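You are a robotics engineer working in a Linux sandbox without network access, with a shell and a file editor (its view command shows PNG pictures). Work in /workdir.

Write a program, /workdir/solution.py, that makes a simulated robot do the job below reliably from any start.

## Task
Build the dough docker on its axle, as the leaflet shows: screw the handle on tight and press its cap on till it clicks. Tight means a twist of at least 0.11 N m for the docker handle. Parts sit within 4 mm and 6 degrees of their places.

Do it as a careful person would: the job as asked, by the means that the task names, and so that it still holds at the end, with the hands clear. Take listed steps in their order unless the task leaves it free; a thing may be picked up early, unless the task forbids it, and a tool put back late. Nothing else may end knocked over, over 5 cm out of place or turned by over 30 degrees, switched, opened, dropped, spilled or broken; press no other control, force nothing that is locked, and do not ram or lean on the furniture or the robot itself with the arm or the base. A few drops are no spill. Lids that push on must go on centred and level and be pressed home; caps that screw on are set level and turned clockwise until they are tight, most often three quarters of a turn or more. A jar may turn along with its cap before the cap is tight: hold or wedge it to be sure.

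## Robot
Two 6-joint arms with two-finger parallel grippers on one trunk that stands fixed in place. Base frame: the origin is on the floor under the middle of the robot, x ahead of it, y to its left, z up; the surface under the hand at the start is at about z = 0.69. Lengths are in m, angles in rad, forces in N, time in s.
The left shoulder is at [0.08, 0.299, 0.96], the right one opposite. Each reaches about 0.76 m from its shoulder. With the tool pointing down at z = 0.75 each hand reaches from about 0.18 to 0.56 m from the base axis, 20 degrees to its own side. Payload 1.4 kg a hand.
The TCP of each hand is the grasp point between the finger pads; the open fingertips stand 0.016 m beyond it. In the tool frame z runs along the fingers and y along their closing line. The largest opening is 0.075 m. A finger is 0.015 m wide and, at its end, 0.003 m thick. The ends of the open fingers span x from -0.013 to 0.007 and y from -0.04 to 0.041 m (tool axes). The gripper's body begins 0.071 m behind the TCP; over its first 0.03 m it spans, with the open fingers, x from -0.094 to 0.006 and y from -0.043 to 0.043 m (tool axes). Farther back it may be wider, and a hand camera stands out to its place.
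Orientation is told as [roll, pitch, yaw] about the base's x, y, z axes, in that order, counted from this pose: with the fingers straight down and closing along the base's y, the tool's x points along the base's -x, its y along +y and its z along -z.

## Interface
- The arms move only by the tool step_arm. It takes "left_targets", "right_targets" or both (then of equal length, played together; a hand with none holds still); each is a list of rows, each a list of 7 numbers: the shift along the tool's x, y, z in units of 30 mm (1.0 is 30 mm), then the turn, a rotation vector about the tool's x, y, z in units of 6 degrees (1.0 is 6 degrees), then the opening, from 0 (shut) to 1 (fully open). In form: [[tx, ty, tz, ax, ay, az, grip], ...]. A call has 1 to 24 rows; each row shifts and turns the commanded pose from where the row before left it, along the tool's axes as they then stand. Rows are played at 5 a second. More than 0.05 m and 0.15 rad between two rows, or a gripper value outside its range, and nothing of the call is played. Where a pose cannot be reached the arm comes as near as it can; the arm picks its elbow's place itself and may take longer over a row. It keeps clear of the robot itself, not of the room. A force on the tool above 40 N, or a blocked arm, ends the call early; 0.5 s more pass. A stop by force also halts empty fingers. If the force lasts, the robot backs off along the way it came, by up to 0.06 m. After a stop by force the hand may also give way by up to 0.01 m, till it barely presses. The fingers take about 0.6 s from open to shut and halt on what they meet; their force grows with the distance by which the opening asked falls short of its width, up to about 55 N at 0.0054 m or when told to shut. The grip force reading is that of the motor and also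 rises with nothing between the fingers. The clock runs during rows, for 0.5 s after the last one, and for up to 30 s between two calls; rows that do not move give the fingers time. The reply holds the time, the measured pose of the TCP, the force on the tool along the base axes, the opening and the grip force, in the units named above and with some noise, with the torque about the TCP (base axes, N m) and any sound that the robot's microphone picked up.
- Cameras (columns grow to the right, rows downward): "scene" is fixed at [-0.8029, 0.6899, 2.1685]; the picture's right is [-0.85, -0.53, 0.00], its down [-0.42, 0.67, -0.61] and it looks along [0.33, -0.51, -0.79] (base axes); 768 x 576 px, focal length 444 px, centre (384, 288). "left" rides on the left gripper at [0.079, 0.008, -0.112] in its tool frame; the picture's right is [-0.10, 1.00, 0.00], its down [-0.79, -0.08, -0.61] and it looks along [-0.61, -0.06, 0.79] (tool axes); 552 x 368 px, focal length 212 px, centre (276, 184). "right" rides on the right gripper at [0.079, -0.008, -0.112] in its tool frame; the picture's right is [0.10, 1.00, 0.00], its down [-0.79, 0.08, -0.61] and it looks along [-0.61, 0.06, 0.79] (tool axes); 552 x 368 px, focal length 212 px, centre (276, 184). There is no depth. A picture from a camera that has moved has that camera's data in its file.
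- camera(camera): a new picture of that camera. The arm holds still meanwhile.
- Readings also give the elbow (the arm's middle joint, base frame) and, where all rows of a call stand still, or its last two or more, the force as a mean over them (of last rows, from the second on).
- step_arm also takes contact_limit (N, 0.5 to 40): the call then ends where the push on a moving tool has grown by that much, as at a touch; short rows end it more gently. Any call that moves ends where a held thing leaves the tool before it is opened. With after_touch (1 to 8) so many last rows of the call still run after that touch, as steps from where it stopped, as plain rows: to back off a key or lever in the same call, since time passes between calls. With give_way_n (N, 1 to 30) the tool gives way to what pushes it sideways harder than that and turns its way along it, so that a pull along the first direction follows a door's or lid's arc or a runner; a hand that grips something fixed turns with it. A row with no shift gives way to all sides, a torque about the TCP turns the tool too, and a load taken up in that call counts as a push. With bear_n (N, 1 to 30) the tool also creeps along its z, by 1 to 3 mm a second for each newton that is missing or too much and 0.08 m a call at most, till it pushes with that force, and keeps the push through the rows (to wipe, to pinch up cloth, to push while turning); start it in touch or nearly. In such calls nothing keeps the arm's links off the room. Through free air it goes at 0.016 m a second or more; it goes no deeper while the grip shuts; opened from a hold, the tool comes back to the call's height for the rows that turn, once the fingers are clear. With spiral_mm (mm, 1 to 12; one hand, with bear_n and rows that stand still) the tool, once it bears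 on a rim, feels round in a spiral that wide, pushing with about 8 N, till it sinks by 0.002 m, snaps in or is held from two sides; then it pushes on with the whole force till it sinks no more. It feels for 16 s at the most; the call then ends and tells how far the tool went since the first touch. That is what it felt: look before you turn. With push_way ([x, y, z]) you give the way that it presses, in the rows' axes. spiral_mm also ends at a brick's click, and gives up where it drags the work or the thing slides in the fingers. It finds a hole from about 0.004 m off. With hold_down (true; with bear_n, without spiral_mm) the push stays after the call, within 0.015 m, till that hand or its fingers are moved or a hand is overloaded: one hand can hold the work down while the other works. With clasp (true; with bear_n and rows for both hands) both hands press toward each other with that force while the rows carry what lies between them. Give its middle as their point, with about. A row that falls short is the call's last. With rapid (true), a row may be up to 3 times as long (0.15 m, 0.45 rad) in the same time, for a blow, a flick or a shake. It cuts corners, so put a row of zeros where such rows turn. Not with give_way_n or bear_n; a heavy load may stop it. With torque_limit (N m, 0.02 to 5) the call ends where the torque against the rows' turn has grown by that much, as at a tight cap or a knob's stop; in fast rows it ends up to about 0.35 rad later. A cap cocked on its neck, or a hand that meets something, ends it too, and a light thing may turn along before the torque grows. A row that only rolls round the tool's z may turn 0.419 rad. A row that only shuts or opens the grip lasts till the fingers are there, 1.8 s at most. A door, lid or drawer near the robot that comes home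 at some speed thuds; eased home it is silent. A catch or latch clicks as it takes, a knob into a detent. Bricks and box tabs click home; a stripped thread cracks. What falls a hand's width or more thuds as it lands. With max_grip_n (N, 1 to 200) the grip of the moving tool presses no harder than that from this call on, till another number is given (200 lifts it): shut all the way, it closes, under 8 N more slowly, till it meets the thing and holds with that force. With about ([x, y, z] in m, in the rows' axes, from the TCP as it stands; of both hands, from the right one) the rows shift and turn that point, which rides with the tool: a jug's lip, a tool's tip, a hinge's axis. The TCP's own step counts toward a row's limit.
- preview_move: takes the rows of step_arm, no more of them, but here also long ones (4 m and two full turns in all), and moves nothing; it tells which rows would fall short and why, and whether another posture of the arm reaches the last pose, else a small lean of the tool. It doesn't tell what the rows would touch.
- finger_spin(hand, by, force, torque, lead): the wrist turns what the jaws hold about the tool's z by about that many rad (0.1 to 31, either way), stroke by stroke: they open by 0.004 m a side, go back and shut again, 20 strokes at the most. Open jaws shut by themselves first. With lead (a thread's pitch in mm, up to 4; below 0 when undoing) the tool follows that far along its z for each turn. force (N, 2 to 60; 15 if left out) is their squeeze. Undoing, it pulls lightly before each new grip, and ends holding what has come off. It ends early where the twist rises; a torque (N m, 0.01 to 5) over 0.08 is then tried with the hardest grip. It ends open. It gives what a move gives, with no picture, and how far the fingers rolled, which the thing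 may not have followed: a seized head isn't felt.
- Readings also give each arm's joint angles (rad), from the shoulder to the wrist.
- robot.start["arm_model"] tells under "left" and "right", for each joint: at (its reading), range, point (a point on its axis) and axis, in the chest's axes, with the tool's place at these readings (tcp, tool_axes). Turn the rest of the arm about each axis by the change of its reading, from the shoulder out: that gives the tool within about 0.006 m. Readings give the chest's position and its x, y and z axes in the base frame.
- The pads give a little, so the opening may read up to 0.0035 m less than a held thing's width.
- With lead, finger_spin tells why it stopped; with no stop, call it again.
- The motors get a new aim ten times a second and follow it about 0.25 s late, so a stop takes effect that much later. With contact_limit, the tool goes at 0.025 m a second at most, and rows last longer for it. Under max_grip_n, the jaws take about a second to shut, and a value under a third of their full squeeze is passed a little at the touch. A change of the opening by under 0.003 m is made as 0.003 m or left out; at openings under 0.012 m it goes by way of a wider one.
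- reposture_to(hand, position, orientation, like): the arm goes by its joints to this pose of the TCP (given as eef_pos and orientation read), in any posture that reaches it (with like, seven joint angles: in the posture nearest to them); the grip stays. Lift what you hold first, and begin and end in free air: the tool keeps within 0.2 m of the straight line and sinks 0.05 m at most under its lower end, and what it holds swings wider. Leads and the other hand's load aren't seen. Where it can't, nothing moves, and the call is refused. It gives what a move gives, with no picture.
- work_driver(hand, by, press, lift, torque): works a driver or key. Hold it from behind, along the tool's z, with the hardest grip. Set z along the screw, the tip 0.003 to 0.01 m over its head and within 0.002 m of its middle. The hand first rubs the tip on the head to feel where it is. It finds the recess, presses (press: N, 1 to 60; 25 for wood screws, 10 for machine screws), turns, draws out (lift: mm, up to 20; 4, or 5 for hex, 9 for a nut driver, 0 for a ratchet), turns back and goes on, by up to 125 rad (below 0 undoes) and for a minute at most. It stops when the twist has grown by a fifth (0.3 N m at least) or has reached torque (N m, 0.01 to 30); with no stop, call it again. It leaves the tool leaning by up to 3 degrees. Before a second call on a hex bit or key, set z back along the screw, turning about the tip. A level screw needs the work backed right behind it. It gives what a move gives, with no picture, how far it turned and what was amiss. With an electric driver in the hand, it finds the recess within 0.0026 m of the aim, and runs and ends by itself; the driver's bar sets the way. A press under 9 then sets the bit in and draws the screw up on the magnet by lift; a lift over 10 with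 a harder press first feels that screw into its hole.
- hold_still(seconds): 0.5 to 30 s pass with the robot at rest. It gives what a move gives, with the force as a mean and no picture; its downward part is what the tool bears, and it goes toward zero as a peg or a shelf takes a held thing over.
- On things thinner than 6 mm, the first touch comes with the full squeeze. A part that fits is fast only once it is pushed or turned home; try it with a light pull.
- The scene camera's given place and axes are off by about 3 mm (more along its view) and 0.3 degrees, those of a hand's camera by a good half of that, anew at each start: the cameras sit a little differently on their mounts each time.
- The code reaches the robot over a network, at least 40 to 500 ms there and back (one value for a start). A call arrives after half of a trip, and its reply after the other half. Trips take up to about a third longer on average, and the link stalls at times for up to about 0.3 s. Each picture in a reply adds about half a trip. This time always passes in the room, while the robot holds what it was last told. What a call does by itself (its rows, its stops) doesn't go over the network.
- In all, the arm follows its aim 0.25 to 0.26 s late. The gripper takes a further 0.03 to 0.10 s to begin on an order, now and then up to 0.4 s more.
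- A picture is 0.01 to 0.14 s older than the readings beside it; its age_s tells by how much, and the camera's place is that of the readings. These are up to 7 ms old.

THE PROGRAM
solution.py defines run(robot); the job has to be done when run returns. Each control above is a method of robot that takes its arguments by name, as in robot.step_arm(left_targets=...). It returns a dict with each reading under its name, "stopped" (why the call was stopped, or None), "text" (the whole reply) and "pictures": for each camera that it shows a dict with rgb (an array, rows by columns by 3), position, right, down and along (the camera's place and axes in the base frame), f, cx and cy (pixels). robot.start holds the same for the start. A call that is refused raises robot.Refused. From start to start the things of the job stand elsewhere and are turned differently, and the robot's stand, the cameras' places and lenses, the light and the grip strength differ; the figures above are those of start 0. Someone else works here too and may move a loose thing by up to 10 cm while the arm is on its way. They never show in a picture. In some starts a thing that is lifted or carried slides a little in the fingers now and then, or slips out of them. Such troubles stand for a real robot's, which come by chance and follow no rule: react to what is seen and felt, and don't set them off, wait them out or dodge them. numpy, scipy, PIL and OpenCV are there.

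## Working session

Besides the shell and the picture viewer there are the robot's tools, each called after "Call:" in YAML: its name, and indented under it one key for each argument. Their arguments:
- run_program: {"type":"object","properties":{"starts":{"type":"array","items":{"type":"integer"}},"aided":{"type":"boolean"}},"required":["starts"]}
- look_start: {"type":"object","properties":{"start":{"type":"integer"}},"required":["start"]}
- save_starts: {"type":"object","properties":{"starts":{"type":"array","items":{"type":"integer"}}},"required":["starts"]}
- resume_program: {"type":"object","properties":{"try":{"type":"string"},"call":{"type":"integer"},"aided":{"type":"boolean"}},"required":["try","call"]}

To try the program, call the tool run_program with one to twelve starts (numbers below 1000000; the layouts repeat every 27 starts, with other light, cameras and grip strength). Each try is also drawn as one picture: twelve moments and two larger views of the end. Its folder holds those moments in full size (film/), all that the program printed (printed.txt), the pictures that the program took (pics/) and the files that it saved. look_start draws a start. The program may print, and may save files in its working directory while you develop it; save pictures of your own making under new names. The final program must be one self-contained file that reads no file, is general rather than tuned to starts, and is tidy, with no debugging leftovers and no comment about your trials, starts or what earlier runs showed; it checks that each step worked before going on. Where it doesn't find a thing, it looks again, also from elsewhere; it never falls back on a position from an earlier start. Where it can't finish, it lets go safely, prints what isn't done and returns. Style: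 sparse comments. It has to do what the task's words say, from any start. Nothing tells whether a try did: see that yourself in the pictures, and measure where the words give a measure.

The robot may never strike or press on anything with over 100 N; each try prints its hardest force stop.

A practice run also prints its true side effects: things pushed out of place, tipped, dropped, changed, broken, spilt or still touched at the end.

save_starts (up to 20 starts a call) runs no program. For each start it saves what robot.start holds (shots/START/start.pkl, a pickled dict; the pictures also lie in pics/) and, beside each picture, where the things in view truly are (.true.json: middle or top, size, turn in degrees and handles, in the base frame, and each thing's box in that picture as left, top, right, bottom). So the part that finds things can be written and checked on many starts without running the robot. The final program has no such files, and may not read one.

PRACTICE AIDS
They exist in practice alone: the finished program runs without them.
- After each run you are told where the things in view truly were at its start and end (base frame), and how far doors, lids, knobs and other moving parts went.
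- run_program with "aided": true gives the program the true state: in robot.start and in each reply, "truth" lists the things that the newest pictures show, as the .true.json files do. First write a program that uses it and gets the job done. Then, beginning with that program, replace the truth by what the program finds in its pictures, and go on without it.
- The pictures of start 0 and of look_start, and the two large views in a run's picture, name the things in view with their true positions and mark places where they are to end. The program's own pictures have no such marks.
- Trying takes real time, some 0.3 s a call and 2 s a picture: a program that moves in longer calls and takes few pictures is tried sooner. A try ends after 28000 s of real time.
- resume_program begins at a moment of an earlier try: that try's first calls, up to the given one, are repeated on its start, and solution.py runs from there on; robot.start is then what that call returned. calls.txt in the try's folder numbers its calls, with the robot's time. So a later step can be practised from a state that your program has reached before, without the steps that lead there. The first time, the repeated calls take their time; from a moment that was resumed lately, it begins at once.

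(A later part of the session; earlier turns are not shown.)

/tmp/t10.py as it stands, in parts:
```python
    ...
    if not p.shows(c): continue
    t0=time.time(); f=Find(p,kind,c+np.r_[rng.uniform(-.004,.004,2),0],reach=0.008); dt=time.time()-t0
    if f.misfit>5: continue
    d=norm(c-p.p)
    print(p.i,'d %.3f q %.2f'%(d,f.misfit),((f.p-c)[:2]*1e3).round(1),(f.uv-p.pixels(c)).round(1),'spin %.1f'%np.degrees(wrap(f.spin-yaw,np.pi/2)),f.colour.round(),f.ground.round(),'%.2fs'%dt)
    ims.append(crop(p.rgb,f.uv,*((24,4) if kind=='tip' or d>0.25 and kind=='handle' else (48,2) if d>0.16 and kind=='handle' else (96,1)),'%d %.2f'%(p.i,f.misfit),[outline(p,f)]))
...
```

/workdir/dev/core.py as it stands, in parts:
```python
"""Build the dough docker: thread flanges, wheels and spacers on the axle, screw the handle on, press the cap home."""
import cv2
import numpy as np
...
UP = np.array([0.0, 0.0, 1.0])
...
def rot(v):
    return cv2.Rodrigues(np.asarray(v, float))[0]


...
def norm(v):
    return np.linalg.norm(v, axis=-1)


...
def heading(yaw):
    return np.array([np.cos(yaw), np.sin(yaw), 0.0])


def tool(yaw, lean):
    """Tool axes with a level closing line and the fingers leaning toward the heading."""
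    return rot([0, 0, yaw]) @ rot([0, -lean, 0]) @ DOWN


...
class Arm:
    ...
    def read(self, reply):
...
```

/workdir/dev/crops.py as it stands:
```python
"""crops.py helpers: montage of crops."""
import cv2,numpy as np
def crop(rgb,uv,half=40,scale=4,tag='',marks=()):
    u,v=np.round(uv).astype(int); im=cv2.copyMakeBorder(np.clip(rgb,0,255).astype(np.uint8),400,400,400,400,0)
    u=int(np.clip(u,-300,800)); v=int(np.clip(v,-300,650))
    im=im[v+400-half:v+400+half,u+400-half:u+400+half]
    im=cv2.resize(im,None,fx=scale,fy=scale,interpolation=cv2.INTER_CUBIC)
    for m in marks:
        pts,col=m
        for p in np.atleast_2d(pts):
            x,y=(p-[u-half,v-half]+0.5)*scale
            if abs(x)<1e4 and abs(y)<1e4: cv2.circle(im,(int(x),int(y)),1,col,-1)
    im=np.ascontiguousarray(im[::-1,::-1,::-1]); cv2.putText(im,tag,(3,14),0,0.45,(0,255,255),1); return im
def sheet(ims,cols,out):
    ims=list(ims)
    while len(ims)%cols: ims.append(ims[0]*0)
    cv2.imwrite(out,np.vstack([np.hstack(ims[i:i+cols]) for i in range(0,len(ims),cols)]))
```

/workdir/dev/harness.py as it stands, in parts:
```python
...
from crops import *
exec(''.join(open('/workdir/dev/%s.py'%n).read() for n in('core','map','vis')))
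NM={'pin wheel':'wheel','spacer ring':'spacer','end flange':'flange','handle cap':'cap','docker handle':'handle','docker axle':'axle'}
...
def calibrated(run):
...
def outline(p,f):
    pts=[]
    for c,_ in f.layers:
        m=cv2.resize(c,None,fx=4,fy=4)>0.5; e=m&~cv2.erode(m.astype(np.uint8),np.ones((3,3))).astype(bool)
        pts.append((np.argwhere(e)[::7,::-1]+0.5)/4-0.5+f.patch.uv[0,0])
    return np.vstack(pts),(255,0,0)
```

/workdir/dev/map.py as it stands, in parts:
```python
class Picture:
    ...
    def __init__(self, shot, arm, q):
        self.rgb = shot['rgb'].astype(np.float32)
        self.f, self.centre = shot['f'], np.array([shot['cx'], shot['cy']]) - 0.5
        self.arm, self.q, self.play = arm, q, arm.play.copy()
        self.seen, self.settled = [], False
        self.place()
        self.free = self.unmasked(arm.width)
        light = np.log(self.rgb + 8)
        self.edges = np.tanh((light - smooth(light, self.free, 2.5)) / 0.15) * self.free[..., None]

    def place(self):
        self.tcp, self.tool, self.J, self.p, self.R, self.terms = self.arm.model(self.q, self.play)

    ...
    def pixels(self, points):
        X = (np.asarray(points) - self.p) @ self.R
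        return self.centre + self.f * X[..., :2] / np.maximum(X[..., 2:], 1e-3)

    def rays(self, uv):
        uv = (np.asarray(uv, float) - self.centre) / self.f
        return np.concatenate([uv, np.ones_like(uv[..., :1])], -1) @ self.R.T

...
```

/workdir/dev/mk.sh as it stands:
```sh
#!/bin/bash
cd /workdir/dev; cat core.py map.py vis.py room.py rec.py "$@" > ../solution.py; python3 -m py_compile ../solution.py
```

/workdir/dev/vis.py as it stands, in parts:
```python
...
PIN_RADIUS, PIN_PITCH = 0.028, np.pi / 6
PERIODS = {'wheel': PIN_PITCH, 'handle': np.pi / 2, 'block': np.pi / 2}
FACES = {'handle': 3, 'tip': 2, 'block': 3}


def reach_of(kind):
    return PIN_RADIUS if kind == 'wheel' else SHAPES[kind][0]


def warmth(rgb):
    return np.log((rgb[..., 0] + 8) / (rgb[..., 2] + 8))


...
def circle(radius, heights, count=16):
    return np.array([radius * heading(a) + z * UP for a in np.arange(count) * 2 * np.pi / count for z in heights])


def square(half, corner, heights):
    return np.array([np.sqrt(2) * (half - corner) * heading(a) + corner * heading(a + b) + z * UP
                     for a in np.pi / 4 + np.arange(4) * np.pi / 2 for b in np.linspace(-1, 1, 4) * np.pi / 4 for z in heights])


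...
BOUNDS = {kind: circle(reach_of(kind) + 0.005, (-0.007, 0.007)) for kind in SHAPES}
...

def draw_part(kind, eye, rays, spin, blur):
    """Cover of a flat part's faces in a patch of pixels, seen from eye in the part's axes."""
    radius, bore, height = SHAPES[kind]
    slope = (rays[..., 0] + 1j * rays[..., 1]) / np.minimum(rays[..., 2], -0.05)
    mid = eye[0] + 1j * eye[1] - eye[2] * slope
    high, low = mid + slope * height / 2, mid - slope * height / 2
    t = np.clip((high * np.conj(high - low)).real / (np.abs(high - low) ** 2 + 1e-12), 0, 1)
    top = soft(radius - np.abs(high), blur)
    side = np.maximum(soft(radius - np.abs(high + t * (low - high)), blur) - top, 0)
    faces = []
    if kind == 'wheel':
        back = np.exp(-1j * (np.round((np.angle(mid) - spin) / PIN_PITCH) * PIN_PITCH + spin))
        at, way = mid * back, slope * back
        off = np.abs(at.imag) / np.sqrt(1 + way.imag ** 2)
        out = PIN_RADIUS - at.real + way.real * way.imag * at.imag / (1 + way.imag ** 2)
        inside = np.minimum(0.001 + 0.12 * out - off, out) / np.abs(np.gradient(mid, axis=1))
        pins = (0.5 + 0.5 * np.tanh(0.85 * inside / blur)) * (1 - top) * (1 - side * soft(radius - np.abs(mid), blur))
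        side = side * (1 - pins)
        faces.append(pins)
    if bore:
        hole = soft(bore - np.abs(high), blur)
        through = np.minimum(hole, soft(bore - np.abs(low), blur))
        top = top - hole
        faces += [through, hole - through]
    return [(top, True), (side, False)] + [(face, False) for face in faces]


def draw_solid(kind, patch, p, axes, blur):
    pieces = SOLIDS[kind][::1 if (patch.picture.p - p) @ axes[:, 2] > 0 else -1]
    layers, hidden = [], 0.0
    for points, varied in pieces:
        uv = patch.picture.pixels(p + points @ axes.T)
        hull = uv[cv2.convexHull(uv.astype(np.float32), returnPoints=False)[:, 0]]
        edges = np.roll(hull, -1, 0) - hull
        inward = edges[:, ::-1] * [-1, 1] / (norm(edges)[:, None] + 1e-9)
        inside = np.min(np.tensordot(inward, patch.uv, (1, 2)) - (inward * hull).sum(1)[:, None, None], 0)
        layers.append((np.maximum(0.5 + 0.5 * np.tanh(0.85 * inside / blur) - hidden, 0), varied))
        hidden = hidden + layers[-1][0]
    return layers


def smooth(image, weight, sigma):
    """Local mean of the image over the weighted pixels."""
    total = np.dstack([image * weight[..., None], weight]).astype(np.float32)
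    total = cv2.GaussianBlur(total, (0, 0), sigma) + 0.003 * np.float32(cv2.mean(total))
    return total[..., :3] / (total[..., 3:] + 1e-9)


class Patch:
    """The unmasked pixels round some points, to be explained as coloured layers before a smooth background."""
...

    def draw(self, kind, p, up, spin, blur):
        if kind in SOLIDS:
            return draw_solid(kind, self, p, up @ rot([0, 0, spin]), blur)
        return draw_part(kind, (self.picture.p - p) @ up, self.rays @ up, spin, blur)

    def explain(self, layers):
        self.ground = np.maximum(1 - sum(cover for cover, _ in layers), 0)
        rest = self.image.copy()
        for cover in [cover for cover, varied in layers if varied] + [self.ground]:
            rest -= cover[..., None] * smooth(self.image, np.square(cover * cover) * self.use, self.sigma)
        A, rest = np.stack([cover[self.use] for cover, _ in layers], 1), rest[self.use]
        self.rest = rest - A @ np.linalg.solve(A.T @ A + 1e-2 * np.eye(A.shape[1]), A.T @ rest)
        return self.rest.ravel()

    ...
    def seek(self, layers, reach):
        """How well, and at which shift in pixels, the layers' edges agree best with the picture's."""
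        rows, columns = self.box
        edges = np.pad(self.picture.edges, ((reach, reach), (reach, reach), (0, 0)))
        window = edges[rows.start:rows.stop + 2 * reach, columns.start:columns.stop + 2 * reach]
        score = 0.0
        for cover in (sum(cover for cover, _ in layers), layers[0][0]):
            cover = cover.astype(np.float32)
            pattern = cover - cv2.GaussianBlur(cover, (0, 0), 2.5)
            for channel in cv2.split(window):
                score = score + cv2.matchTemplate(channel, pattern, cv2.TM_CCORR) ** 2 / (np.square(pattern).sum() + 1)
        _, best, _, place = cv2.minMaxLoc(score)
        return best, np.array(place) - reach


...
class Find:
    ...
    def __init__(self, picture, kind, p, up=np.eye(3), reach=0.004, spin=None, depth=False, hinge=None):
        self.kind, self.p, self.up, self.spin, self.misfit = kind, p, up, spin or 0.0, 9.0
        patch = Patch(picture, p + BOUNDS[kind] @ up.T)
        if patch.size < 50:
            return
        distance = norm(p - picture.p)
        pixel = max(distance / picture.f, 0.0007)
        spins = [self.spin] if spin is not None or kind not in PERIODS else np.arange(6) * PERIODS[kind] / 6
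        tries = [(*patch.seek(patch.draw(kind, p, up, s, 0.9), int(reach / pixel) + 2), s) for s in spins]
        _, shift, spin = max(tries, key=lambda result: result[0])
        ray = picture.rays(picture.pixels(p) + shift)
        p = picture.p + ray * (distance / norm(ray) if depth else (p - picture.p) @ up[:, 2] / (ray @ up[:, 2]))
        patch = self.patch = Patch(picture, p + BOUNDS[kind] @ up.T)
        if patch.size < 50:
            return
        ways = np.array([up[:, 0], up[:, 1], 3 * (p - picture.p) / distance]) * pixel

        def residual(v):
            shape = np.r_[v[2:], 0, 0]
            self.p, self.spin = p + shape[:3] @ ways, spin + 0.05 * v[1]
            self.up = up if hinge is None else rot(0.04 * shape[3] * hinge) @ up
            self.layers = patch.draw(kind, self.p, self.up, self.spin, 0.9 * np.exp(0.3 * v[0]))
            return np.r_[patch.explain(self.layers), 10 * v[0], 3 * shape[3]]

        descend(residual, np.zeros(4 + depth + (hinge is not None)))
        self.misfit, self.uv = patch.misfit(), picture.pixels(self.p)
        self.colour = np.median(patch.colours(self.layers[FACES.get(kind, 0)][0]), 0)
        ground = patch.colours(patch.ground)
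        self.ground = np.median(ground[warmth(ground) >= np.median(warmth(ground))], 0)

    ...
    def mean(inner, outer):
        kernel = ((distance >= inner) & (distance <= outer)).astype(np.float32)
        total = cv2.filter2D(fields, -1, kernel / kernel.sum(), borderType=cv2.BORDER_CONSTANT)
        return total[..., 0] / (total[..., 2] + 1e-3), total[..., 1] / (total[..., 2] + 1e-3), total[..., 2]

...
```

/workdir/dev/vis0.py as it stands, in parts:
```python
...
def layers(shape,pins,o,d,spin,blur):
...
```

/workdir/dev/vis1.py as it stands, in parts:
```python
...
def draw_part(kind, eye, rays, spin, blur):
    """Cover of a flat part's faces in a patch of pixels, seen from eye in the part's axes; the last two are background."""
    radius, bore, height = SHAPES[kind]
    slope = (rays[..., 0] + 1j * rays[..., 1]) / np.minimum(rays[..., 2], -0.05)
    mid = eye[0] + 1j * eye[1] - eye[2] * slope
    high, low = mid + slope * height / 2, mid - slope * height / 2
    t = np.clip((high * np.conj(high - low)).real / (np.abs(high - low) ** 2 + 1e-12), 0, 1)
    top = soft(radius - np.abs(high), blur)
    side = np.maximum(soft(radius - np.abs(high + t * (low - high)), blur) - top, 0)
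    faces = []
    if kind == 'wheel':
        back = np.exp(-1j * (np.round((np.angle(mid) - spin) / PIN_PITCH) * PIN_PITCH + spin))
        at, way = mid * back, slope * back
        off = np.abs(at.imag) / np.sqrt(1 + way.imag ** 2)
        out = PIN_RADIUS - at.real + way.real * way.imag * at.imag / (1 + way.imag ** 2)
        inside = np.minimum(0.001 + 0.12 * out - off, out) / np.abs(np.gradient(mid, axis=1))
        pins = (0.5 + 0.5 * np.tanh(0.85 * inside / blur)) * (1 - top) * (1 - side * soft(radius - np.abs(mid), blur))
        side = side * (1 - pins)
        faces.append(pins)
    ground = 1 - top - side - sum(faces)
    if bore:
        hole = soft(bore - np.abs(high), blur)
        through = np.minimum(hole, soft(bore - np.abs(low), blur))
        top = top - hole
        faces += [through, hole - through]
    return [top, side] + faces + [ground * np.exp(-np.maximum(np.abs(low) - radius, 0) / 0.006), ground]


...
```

View /tmp/v115.png

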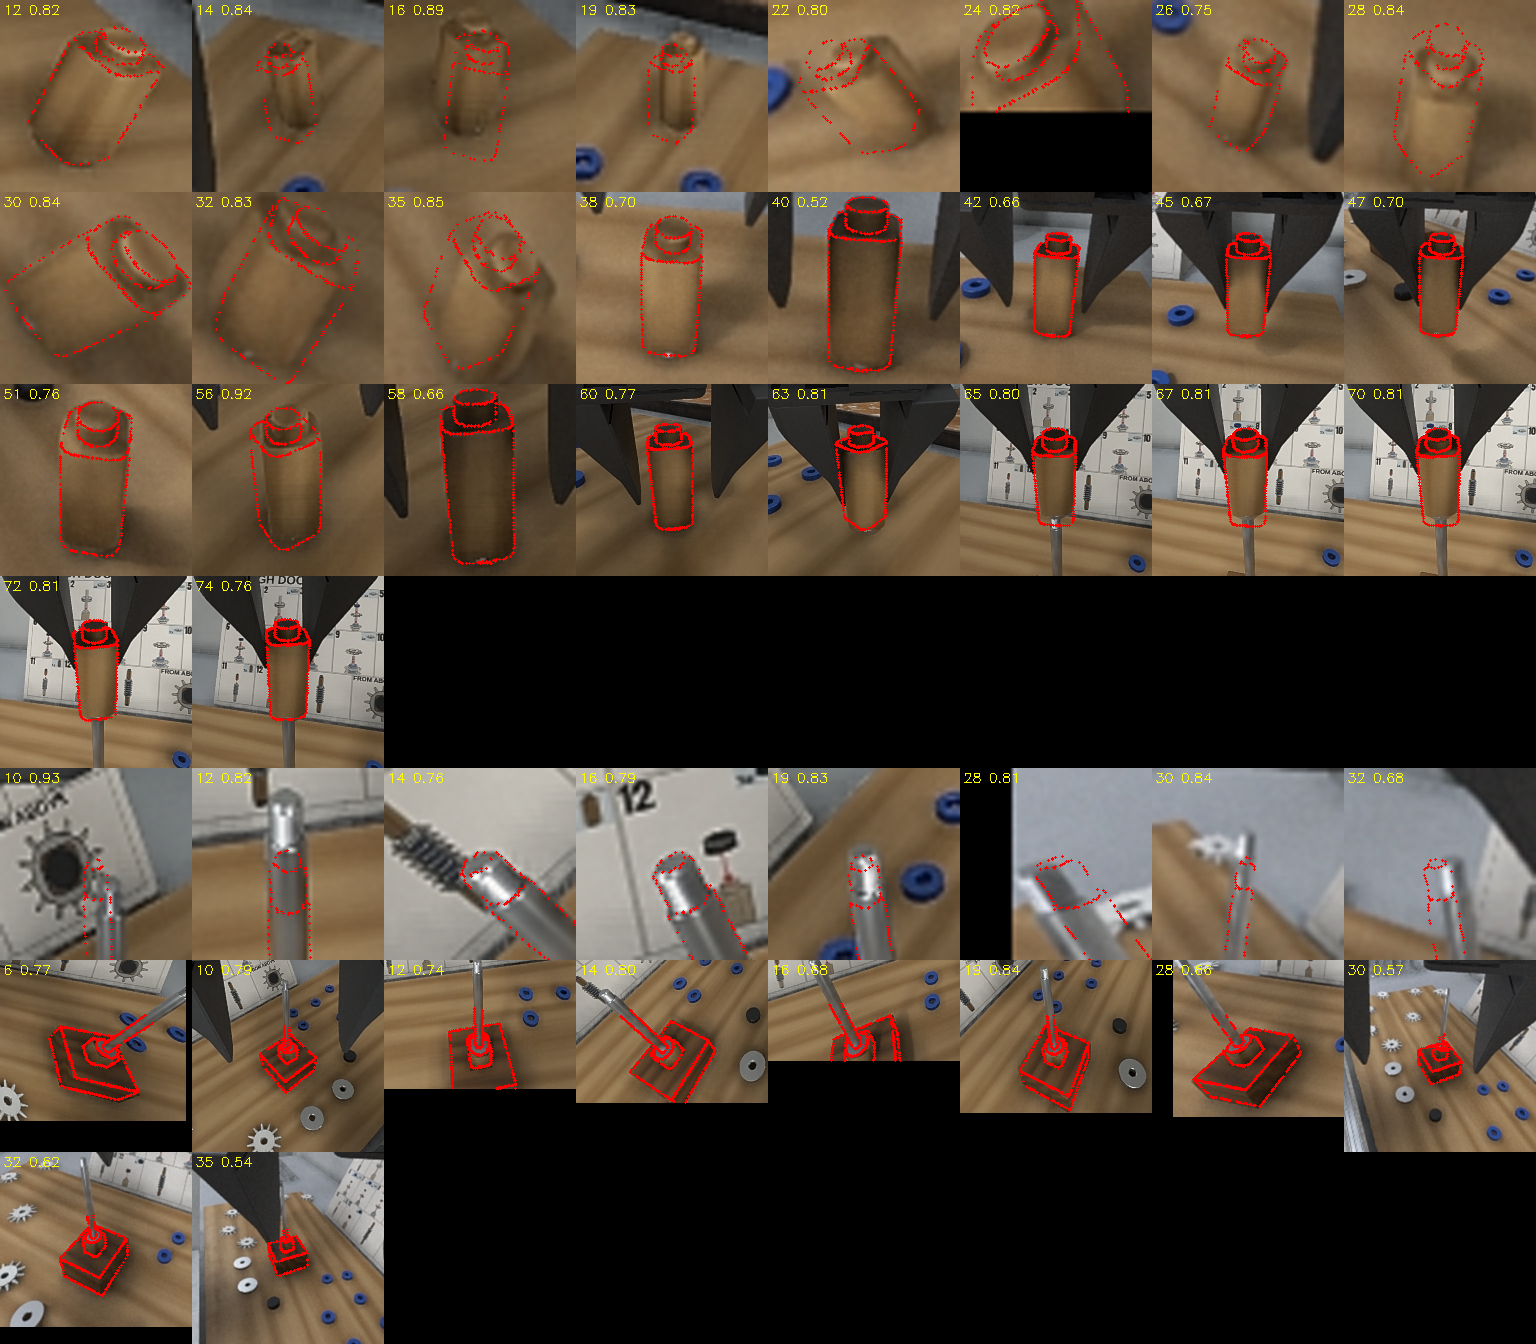

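```bash
cd /workdir; python3 - <<'E'
s=open('dev/vis.py').read()
# drop the solids from the layered fit
a=s.index('def square'); b=s.index('def draw_part'); s=s[:a]+s[b:]
a=s.index('def draw_solid'); b=s.index('def smooth'); s=s[:a]+s[b:]
a=s.index('    def draw(self'); b=s.index('    def explain'); 
s=s[:a]+'''    def draw(self, kind, p, up, spin, blur):
        return draw_part(kind, (self.picture.p - p) @ up, self.rays @ up, spin, blur)

'''+s[b:]
s=s.replace("PERIODS = {'wheel': PIN_PITCH, 'handle': np.pi / 2, 'block': np.pi / 2}\nFACES = {'handle': 3, 'tip': 2, 'block': 3}\n","")
s=s.replace("return [(top, True), (side, False)] + [(face, False) for face in faces]","return [top, side] + faces")
s=s.replace("sum(cover for cover, _ in layers)","sum(layers)").replace("[cover for cover, varied in layers if varied] + [self.ground]","(layers[0], self.ground)").replace("for cover, _ in layers]","for cover in layers]").replace("layers[0][0]","layers[0]").replace("self.layers[FACES.get(kind, 0)][0]","self.layers[0]")
s=s.replace("""        patch = Patch(picture, p + BOUNDS[kind] @ up.T)""","""        bounds = circle(reach_of(kind) + 0.005, (-0.007, 0.007)) @ up.T
        patch = Patch(picture, p + bounds)""").replace("p + BOUNDS[kind] @ up.T","p + bounds")
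s=s.replace("kind not in PERIODS else np.arange(6) * PERIODS[kind] / 6","kind != 'wheel' else np.arange(6) * PIN_PITCH / 6")
open('dev/vis.py','w').write(s)
m=open('dev/map.py').read()
m=m.replace("* self.free[..., None]\n","""* self.free[..., None]
        fields = cv2.GaussianBlur(np.dstack([light.mean(2), 2 * warmth(self.rgb)]), (0, 0), 0.6)
        self.slopes = np.dstack(np.gradient(fields, axis=(1, 0)))
""")
open('dev/map.py','w').write(m)
E
cat > dev/solid.py <<'E'


def square(half, corner, heights):
    return np.array([np.sqrt(2) * (half - corner) * heading(a) + corner * heading(a + b) + z * UP
                     for a in np.pi / 4 + np.arange(4) * np.pi / 2 for b in np.linspace(-1, 1, 4) * np.pi / 4 for z in heights])


def handle_pieces(w=0.0127, low=0.0122, corner=0.006, stub=0.0075, foot=0.0105, shoulder=0.027, heel=-0.031):
    return [circle(stub, [0.035]), circle(stub, [0.035, shoulder]), square(w, corner, [shoulder]),
            np.vstack([square(w, corner, [shoulder]), square(low, corner, [heel])]), circle(foot, [heel, -0.035])]


# Convex pieces from the top down, and how much their outlines count.
SOLIDS = {
    'handle': (handle_pieces(), [1, 1, 1, 1, 1]),
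    'tip': ([np.vstack([circle(0.003, [0]), circle(0.004, [-0.002, -0.012])]), circle(0.0048, [-0.012, -0.04])], [3, 1]),
    'block': ([circle(0.0048, [0.16, 0.0275]), circle(0.0125, [0.0275]), square(0.038, 0.0005, [0]),
               square(0.038, 0.0005, [0, -0.045])], [1, 1, 0.5, 1])}


class Outline:
    """A solid fitted to a picture's edges near p: in its own plane, or also in distance and in tilt about an axis."""

    def __init__(self, picture, kind, p, up=np.eye(3), reach=0.004, spin=None, depth=False, hinge=None):
        self.picture, self.kind = picture, kind
        distance = norm(p - picture.p)
        pixel = distance / picture.f
        steps = np.arange(-int(reach / pixel) - 1, int(reach / pixel) + 2, dtype=np.float32)
        shifts = np.stack(np.meshgrid(steps, steps), -1).reshape(-1, 2)
        shifts = shifts[norm(shifts) <= steps[-1]]
        spins = np.arange(8) * np.pi / 16 if spin is None else [spin]

        def pose(v):
            ray = picture.rays(picture.pixels(p) + v[:2])
            out = (distance + 4 * pixel * v[3]) / norm(ray) if depth else (p - picture.p) @ up[:, 2] / (ray @ up[:, 2])
            return picture.p + out * ray, up if hinge is None else rot(0.04 * v[4] * hinge) @ up, 0.1 * v[2]

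        def score(v, shifts=shifts[:1] * 0):
            at, axes, turn = pose(v)
            return self.score(at, axes @ rot([0, 0, turn]), shifts)

        tries = []
        for shape in itertools.product(spins, np.arange(-4, 5, 2) if depth else [0], [0] if hinge is None else np.arange(-6, 7, 2)):
            scores = score(np.r_[0, 0, shape[0] / 0.1, shape[1:]], shifts)
            tries.append((scores.max(), np.r_[shifts[scores.argmax()], shape[0] / 0.1, shape[1:]]))
        free = np.eye(5)[[True, True, spin is None, depth, hinge is not None]]
        ways = [a + b for a, b in itertools.combinations([0 * free[0], *free, *-free], 2) if (a + b).any()]
        results = []
        for _, v in sorted(tries, key=lambda t: -t[0])[:3]:
            best = score(v)[0]
            for step in (0.8, 0.4, 0.2, 0.1):
                for _ in range(8):
                    better, moved = max(((score(v + step * way)[0], v + step * way) for way in ways), key=lambda t: t[0])
                    if better <= best:
                        break
                    best, v = better, moved
            results.append((best, v))
        best, v = max(results, key=lambda t: t[0])
        self.p, self.up, self.spin = pose(v)
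        self.misfit, self.uv = 1 - score(v)[0], picture.pixels(self.p)

    def contour(self, p, axes):
        """Pixels, normals and weights along the pieces' visible outlines."""
        pieces = list(zip(*SOLIDS[self.kind]))[::1 if (self.picture.p - p) @ axes[:, 2] > 0 else -1]
        samples, fronts = [], []
        for points, weight in pieces:
            uv = self.picture.pixels(p + points @ axes.T)
            hull = uv[cv2.convexHull(uv.astype(np.float32), returnPoints=False)[:, 0]]
            edges = np.vstack([hull[1:], hull[:1]]) - hull
            lengths = norm(edges) + 1e-9
            inward, ends = edges[:, ::-1] * [-1, 1] / lengths[:, None], np.cumsum(lengths)
            along = (np.arange(60) + 0.5) / 60 * ends[-1]
            k = np.searchsorted(ends, along)
            at = hull[k] + edges[k] * (1 - (ends[k] - along) / lengths[k])[:, None]
            shown = np.full(60, weight * ends[-1])
            for normals, offsets in fronts:
                shown *= np.clip(-(at @ normals.T - offsets).min(1) - 0.2, 0, 1)
            fronts.append((inward, (inward * hull).sum(1)))
            samples.append(np.column_stack([at, inward[k], shown]))
        samples = np.vstack(samples)
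        return samples[samples[:, 4] > 0]

    def score(self, p, axes, shifts):
        samples = self.samples = self.contour(p, axes).astype(np.float32)
        uv = samples[:, :2] + shifts[:, None]
        slopes = cv2.remap(self.picture.slopes, uv, None, cv2.INTER_CUBIC if len(shifts) == 1 else cv2.INTER_LINEAR)
        across = np.square(slopes[..., :2] * samples[:, 2:3] + slopes[..., 2:] * samples[:, 3:4]).sum(-1)
        sharp = np.sqrt(across) / (np.sqrt(np.square(slopes).sum(-1) * 3 - 2 * across) + 0.04)
        free = cv2.remap(self.picture.free.view(np.uint8), uv, None, cv2.INTER_NEAREST)
        return np.where(free, sharp, 0.3) @ samples[:, 4] / samples[:, 4].sum()
E
sed -i 's/^import cv2$/import itertools\n\nimport cv2/' dev/core.py
sed -i "s/('core','map','vis')/('core','map','vis','solid')/; s/^    pts=\[\]/    if isinstance(f,Outline): return f.samples[:,:2],(255,0,0)\n    pts=[]/; s/for c,_ in f.layers/for c in f.layers/" dev/harness.py
sed -i 's/core.py map.py vis.py room.py/core.py map.py vis.py solid.py room.py/' dev/mk.sh
sed -i "s/f=Find(p,kind,c+np.r_\[rng.uniform(-.004,.004,2),0\],reach=0.008)/f=Outline(p,kind,c+np.r_[rng.uniform(-.004,.004,2),0],reach=0.008,spin=0 if kind=='tip' else None)/; s/f.colour.round(),f.ground.round(),//" /tmp/t10.py
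python3 /tmp/t10.py 013 handle /tmp/v112.png 75; python3 /tmp/t10.py 013 tip /tmp/v113.png 64;python3 /tmp/t10.py 013 block /tmp/v114.png 64; python3 -c "
import cv2,numpy as np
cv2.imwrite('/tmp/v116.png',np.vstack([cv2.imread('/tmp/v11%d.png'%i) for i in (2,3,4)]))"
```

```text
12 d 0.522 q 0.39 [ 3.5 -2.2] [0.6 1.7] spin 2.7 0.19s
14 d 0.567 q 0.39 [-0.5  0.6] [-0.1 -0.2] spin -4.8 0.20s
16 d 0.481 q 0.42 [-2.1  2.1] [ 0.2 -1. ] spin -2.5 0.19s
19 d 0.593 q 0.36 [ 4.5 -2. ] [1.2 0.7] spin 5.5 0.18s
22 d 0.484 q 0.44 [-0.7 -0.7] [-0.3 -0.2] spin 1.7 0.20s
24 d 0.381 q 0.50 [0.3 0.4] [0.3 0.2] spin -7.2 0.20s
26 d 0.446 q 0.46 [-3.1  0.8] [ 1.1 -0.7] spin 0.9 0.21s
28 d 0.388 q 0.45 [2.2 0.3] [0.2 1.3] spin 2.1 0.21s
30 d 0.450 q 0.42 [-2.1  0.3] [ 1.1 -0.5] spin -1.5 0.19s
32 d 0.437 q 0.44 [-2.  1.] [ 0.5 -1.1] spin -0.4 0.18s
35 d 0.387 q 0.46 [ 0.4 -0.2] [-0.3 -0. ] spin -3.4 0.18s
38 d 0.203 q 0.39 [-1.2 -0.1] [ 0. -1.] spin -1.1 0.20s
40 d 0.167 q 0.28 [1.8 0.2] [0.1 1.2] spin -6.5 0.20s
42 d 0.142 q 0.28 [1.8 0.1] [-0.   1.4] spin 0.9 0.20s
45 d 0.142 q 0.43 [2.  1.3] [1.5 1.7] spin -2.2 0.22s
47 d 0.143 q 0.43 [0.5 1. ] [0.4 0.9] spin -2.1 0.25s
51 d 0.189 q 0.34 [-0.4 -0.3] [ 0.1 -0.5] spin -0.6 0.22s
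56 d 0.205 q 0.34 [ 1.3 -1.5] [0.1 1.5] spin 3.2 0.22s
58 d 0.166 q 0.26 [ 0.9 -1. ] [0.1 1. ] spin 1.1 0.23s
60 d 0.138 q 0.25 [ 1.3 -1.1] [0.4 1.3] spin -0.8 0.24s
63 d 0.138 q 0.47 [ 2.7 -2.9] [0.4 3.3] spin -0.6 0.21s
65 d 0.148 q 0.43 [-3.  -0.1] [ 0.7 -2.8] spin -1.3 0.20s
67 d 0.148 q 0.45 [-3.3 -1.1] [-0.7 -3.3] spin 3.1 0.22s
70 d 0.148 q 0.45 [-2.4 -0.6] [-0.2 -2.3] spin -1.3 0.24s
72 d 0.145 q 0.34 [0.7 0.6] [0.6 0.7] spin 0.8 0.21s
74 d 0.145 q 0.33 [ 2.6 -0.8] [-1.9  2.1] spin 2.3 0.20s
10 d 0.282 q 0.40 [0.2 2.6] [ 1.6 -0.7] spin 0.0 0.01s
12 d 0.201 q 0.32 [ 1.9 -0.7] [-0.4  1.6] spin 0.0 0.01s
14 d 0.262 q 0.32 [-0.  -0.8] [-0.8  0.7] spin 0.0 0.01s
16 d 0.248 q 0.34 [ 1.5 -0.1] [-0.5  1.2] spin 0.0 0.01s
19 d 0.226 q 0.23 [ 1.4 -0.3] [0.9 0.6] spin 0.0 0.01s
28 d 0.354 q 0.34 [ 0.9 -0.6] [-1.7  0.5] spin 0.0 0.01s
30 d 0.400 q 0.41 [-1.3 -2.6] [-0.1 -0.7] spin 0.0 0.01s
32 d 0.299 q 0.39 [ 0.2 -0.1] [-0.2  0.1] spin 0.0 0.01s
6 d 0.459 q 0.27 [-0.4  0.6] [ 0.4 -0.2] spin 0.0 0.14s
10 d 0.408 q 0.26 [-1.7  1.2] [-0.1 -0.9] spin 0.6 0.14s
12 d 0.346 q 0.40 [ 2.8 -0.8] [-0.2  2.5] spin -1.5 0.13s
14 d 0.397 q 0.31 [-1.1 -0.6] [-0.9  0.1] spin 2.5 0.14s
16 d 0.376 q 0.43 [ 1.1 -0.4] [-0.3  1.1] spin -0.2 0.14s
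19 d 0.364 q 0.31 [-0.5  0.7] [-0.1 -0.6] spin 0.6 0.16s
28 d 0.451 q 0.26 [-0.1 -1. ] [-0.6 -0.2] spin 2.1 0.14s
30 d 0.501 q 0.23 [-1.1 -1.7] [ 0.1 -0.6] spin -0.4 0.14s
32 d 0.411 q 0.25 [-1.2 -1.2] [-0.1 -0.8] spin 0.4 0.14s
35 d 0.533 q 0.38 [ 0.6 -0.8] [-0.3 -0.1] spin 0.2 0.14s
```

View /tmp/v116.png

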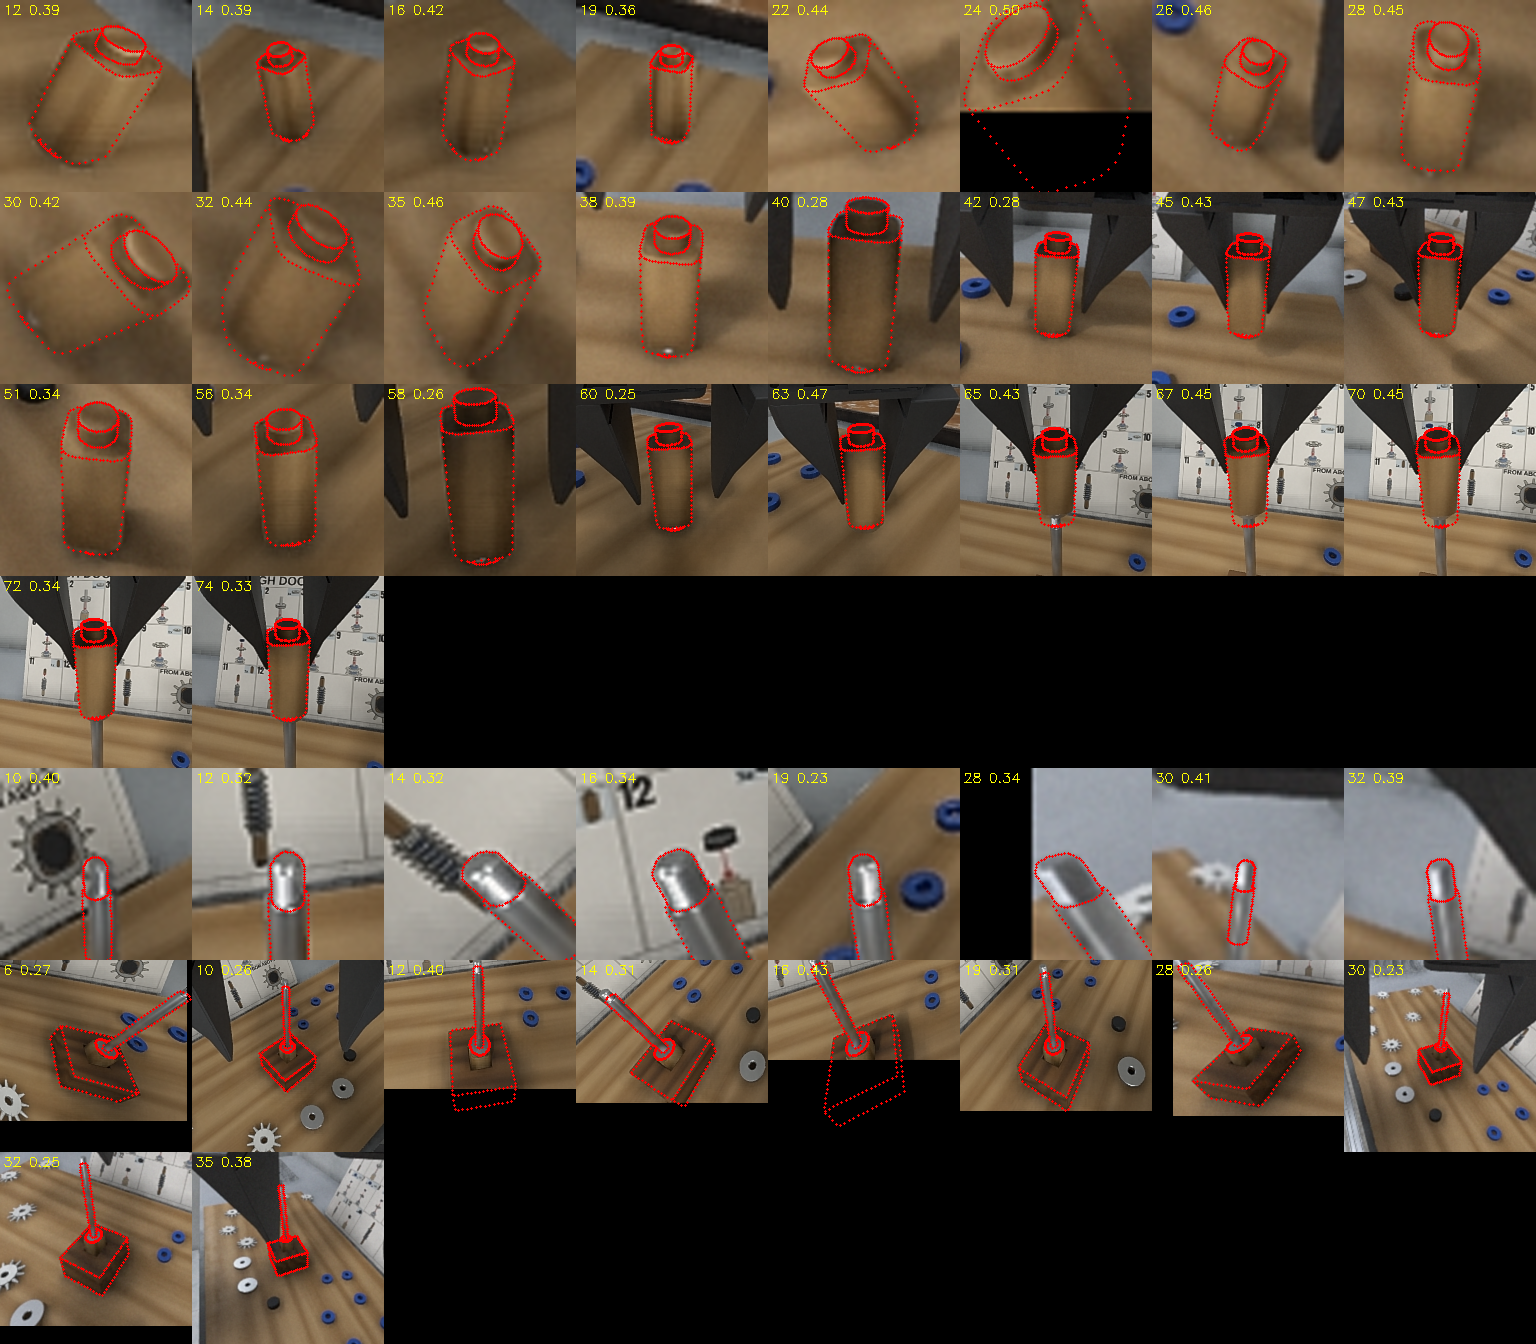

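```bash
cd /workdir; python3 - <<'E'
s=open('dev/solid.py').read()
s=s.replace("def score(v, shifts=shifts[:1] * 0):","def score(v, shifts=shifts[:1] * 0, faint=0.15):").replace("rot([0, 0, turn]), shifts)","rot([0, 0, turn]), shifts, faint)")
s=s.replace("shape[1:]], shifts)","shape[1:]], shifts, 0.04)").replace("1 - score(v)[0]","1 - score(v, faint=0.04)[0]").replace("def score(self, p, axes, shifts):","def score(self, p, axes, shifts, faint):").replace("2 * across) + 0.04)","2 * across) + faint)").replace("np.where(free, sharp, 0.3)","np.where(free, sharp, 0.02 / (0.02 + faint))")
open('dev/solid.py','w').write(s)
E
cat > /tmp/t11.py <<'E'
exec(open('/workdir/dev/harness.py').read())
from scipy.optimize import minimize
arms,P=calibrated('013'); Q=[]
for p in P:
    t=[t for t in p.truth if t['kind']=='handle']
    if t and p.i in (38,40,42,45,51,56,58,60,63,72,74): Q.append((p,np.array(t[0]['centre']),np.radians(t[0]['yaw'])))
g=np.array([12.7,12.2,6,7.5,10.5,27,-31]); z=np.zeros((1,2),np.float32)
for it in range(4):
    SOLIDS['handle']=(handle_pieces(*g/1e3),[1]*5)
    F=[Outline(p,'handle',c,spin=y,reach=0.003) for p,c,y in Q]
    def cost(h):
        SOLIDS['handle']=(handle_pieces(*h/1e3),[1]*5); return -np.mean([f.score(f.p,rot([0,0,f.spin]),z,0.15)[0] for f in F])
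    r=minimize(cost,g,method='Nelder-Mead',options=dict(initial_simplex=np.vstack([g,g+0.6*np.eye(7)]),xatol=0.03,fatol=1e-4)); g=r.x; print(g.round(2),r.fun)
for f,(p,c,y) in zip(F,Q): print(p.i,((f.p-c)*1e3).round(1),round(f.misfit,2))
ims=[]
for p in P:
    t=[t for t in p.truth if t['kind']=='handle']
    if t and p.i in (40,42,45,47,58,60,63,65,67,70,72,74):
        c=np.array(t[0]['centre']); y=np.radians(t[0]['yaw']); t0=time.time()
        f=Outline(p,'handle',c+[0.003,0,0.004],spin=y,reach=0.015,depth=True,hinge=p.tool[:,1])
        print(p.i,((f.p-c)@rot([0,0,np.arctan2(p.tool[1,1],p.tool[0,1])-np.pi/2])*1e3).round(1),'tilt %.1f'%np.degrees(np.arccos(f.up[2,2])),t[0]['tilt'],round(f.misfit,2),round(time.time()-t0,2))
        ims.append(crop(p.rgb,f.uv,64,3,'%d %.2f'%(p.i,f.misfit),[outline(p,f)]))
sheet(ims,4,'/tmp/v117.png')
E
python3 /tmp/t11.py
```

```text
[ 12.58  12.59   6.08   7.5    9.08  26.97 -30.15] -0.45534709095954895
[ 12.58  12.59   6.08   7.5    9.08  26.97 -30.15] -0.45756596326828003
[ 12.58  12.59   6.08   7.5    9.08  26.97 -30.15] -0.45756596326828003
[ 12.58  12.59   6.08   7.5    9.08  26.97 -30.15] -0.45756596326828003
38 [-1.2 -0.1  0. ] 0.39
40 [1.6 0.4 0. ] 0.28
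42 [ 1.5 -0.1  0. ] 0.27
45 [2.5 1.6 0. ] 0.43
51 [-0.5 -0.5  0. ] 0.34
56 [ 1.1 -1.5  0. ] 0.34
58 [ 0.9 -1.1  0. ] 0.25
60 [ 1.  -0.8  0. ] 0.24
63 [ 2.8 -2.9  0. ] 0.44
72 [0.6 0.5 0. ] 0.33
74 [ 2.5 -1.   0. ] 0.31
40 [-0.1  0.3 -0.3] tilt 3.4 0 0.26 0.83
42 [-1.  -0.1  0.2] tilt 2.8 0 0.26 1.09
45 [ 4.9  1.4 -1.5] tilt 1.6 1 0.41 1.16
47 [ 5.9  0.5 -2.2] tilt 0.7 1 0.41 1.17
58 [ 2.1 -0.2 -0.5] tilt 0.5 0 0.25 0.89
60 [ 1.4  0.2 -0.1] tilt 0.2 0 0.24 1.15
63 [2.1 0.3 0.3] tilt 1.8 1 0.41 1.08
65 [ 4.6  0.4 -1.6] tilt 6.9 8 0.33 0.94
67 [ 4.6 -0.9 -2.8] tilt 5.3 7 0.33 1.01
70 [ 4.8 -0.2 -2.2] tilt 5.5 7 0.33 0.93
72 [ 2.7  0.  -1.9] tilt 0.9 0 0.3 0.87
74 [ 3.6 -1.7 -1.1] tilt 0.9 1 0.3 0.96
```

View /tmp/v117.png

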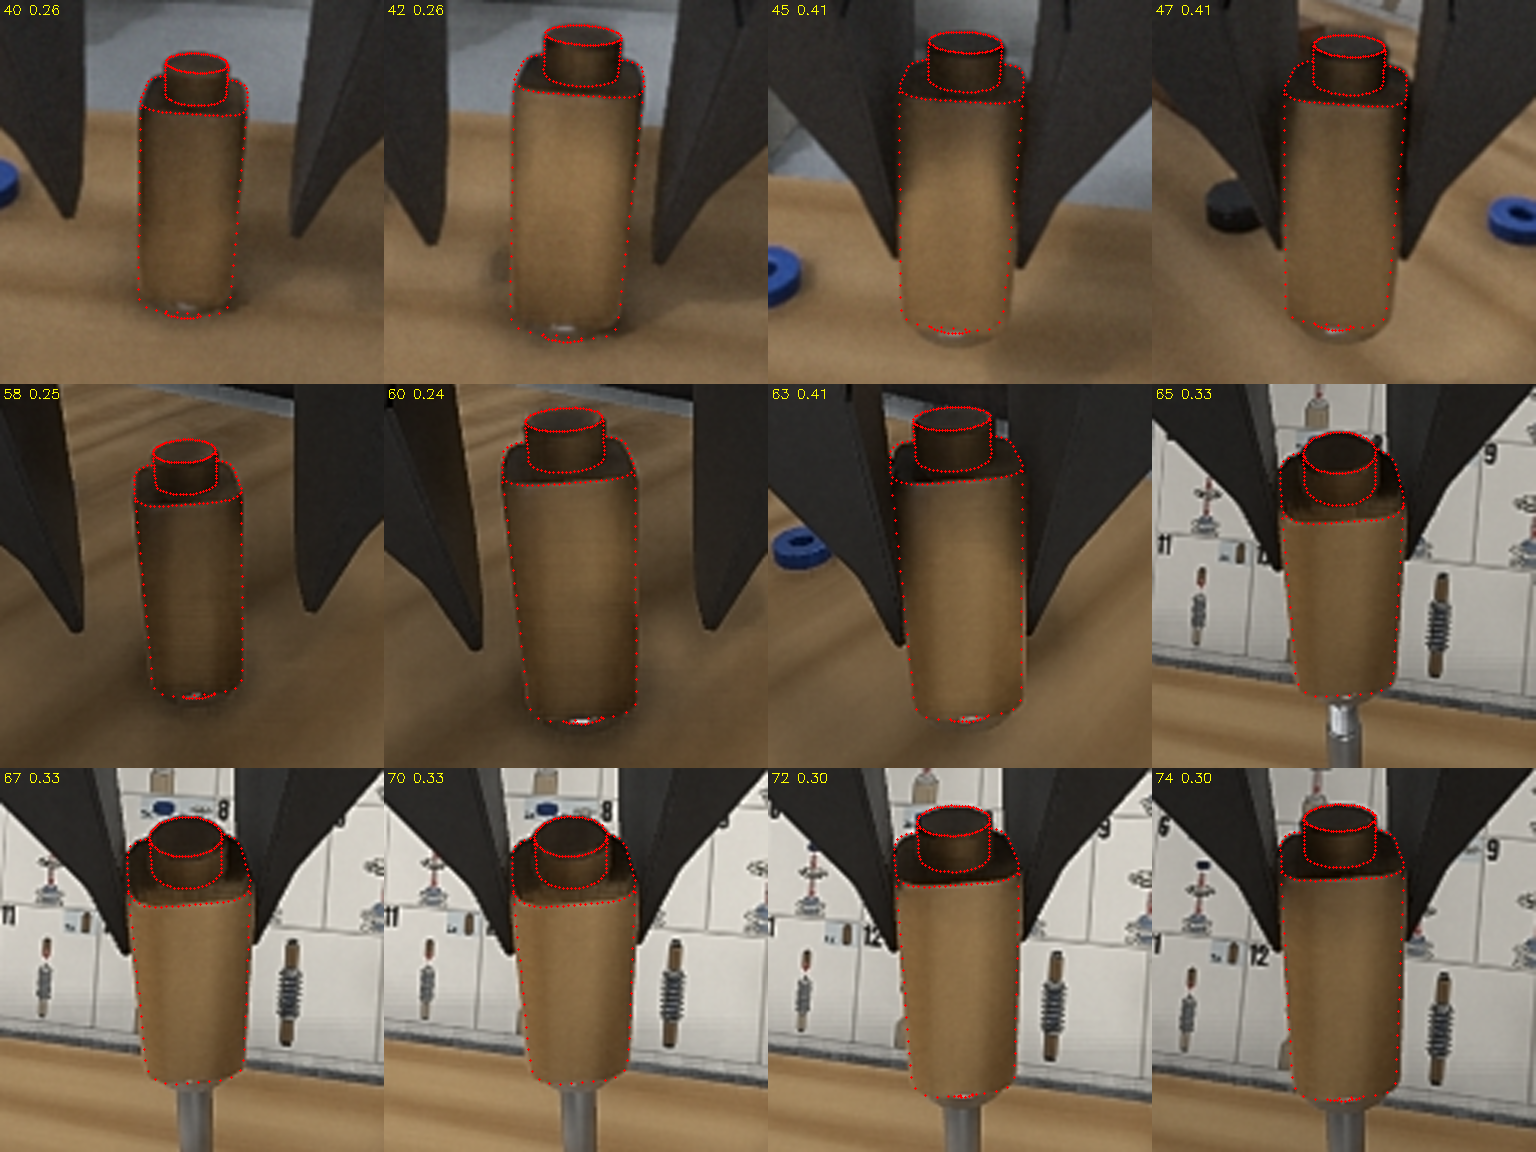

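```bash
cd /workdir; sed -i 's/g=np.array(\[12.7,12.2,6,7.5,10.5,27,-31\])/g=np.array([12.7,12.7,6,7.5,11.8,27,-29])/; s/for it in range(4)/for it in range(2)/; s#v117#v118#' /tmp/t11.py; python3 /tmp/t11.py
```

```text
[ 12.52  12.74   6.26   7.6   12.03  27.08 -29.31] -0.45045870542526245
[ 12.52  12.74   6.28   7.6   12.05  27.09 -29.27] -0.45195773243904114
38 [-1.2 -0.2  0. ] 0.4
40 [1.3 0.3 0. ] 0.26
42 [ 1.1 -0.1  0. ] 0.27
45 [2.1 1.6 0. ] 0.43
51 [-0.2 -0.2  0. ] 0.34
56 [ 1.2 -1.5  0. ] 0.37
58 [ 0.7 -0.9  0. ] 0.26
60 [ 0.8 -0.5  0. ] 0.25
63 [ 2.8 -2.9  0. ] 0.46
72 [0.  0.6 0. ] 0.33
74 [ 2.1 -1.   0. ] 0.32
40 [ 2.3  0.4 -0.7] tilt 0.7 0 0.26 0.85
42 [ 0.8 -0.1  0.2] tilt 0.2 0 0.27 1.15
45 [ 5.2  1.4 -2.2] tilt 3.2 1 0.42 1.19
47 [ 4.2  0.3 -1.9] tilt 1.6 1 0.4 1.16
58 [ 1.5 -0.2 -0.4] tilt 0.7 0 0.26 0.96
60 [0.4 0.2 0.2] tilt 0.2 0 0.25 1.22
63 [1.1 0.2 0.6] tilt 2.3 1 0.4 1.15
65 [ 3.9  0.4 -1.2] tilt 6.6 8 0.34 1.05
67 [ 4.8 -0.8 -3.1] tilt 5.0 7 0.34 1.0
70 [ 4.7 -0.1 -2.4] tilt 5.3 7 0.34 1.05
72 [ 2.9  0.  -2.4] tilt 1.8 0 0.31 0.97
74 [ 3.2 -1.7 -1.3] tilt 1.8 1 0.31 0.99
```

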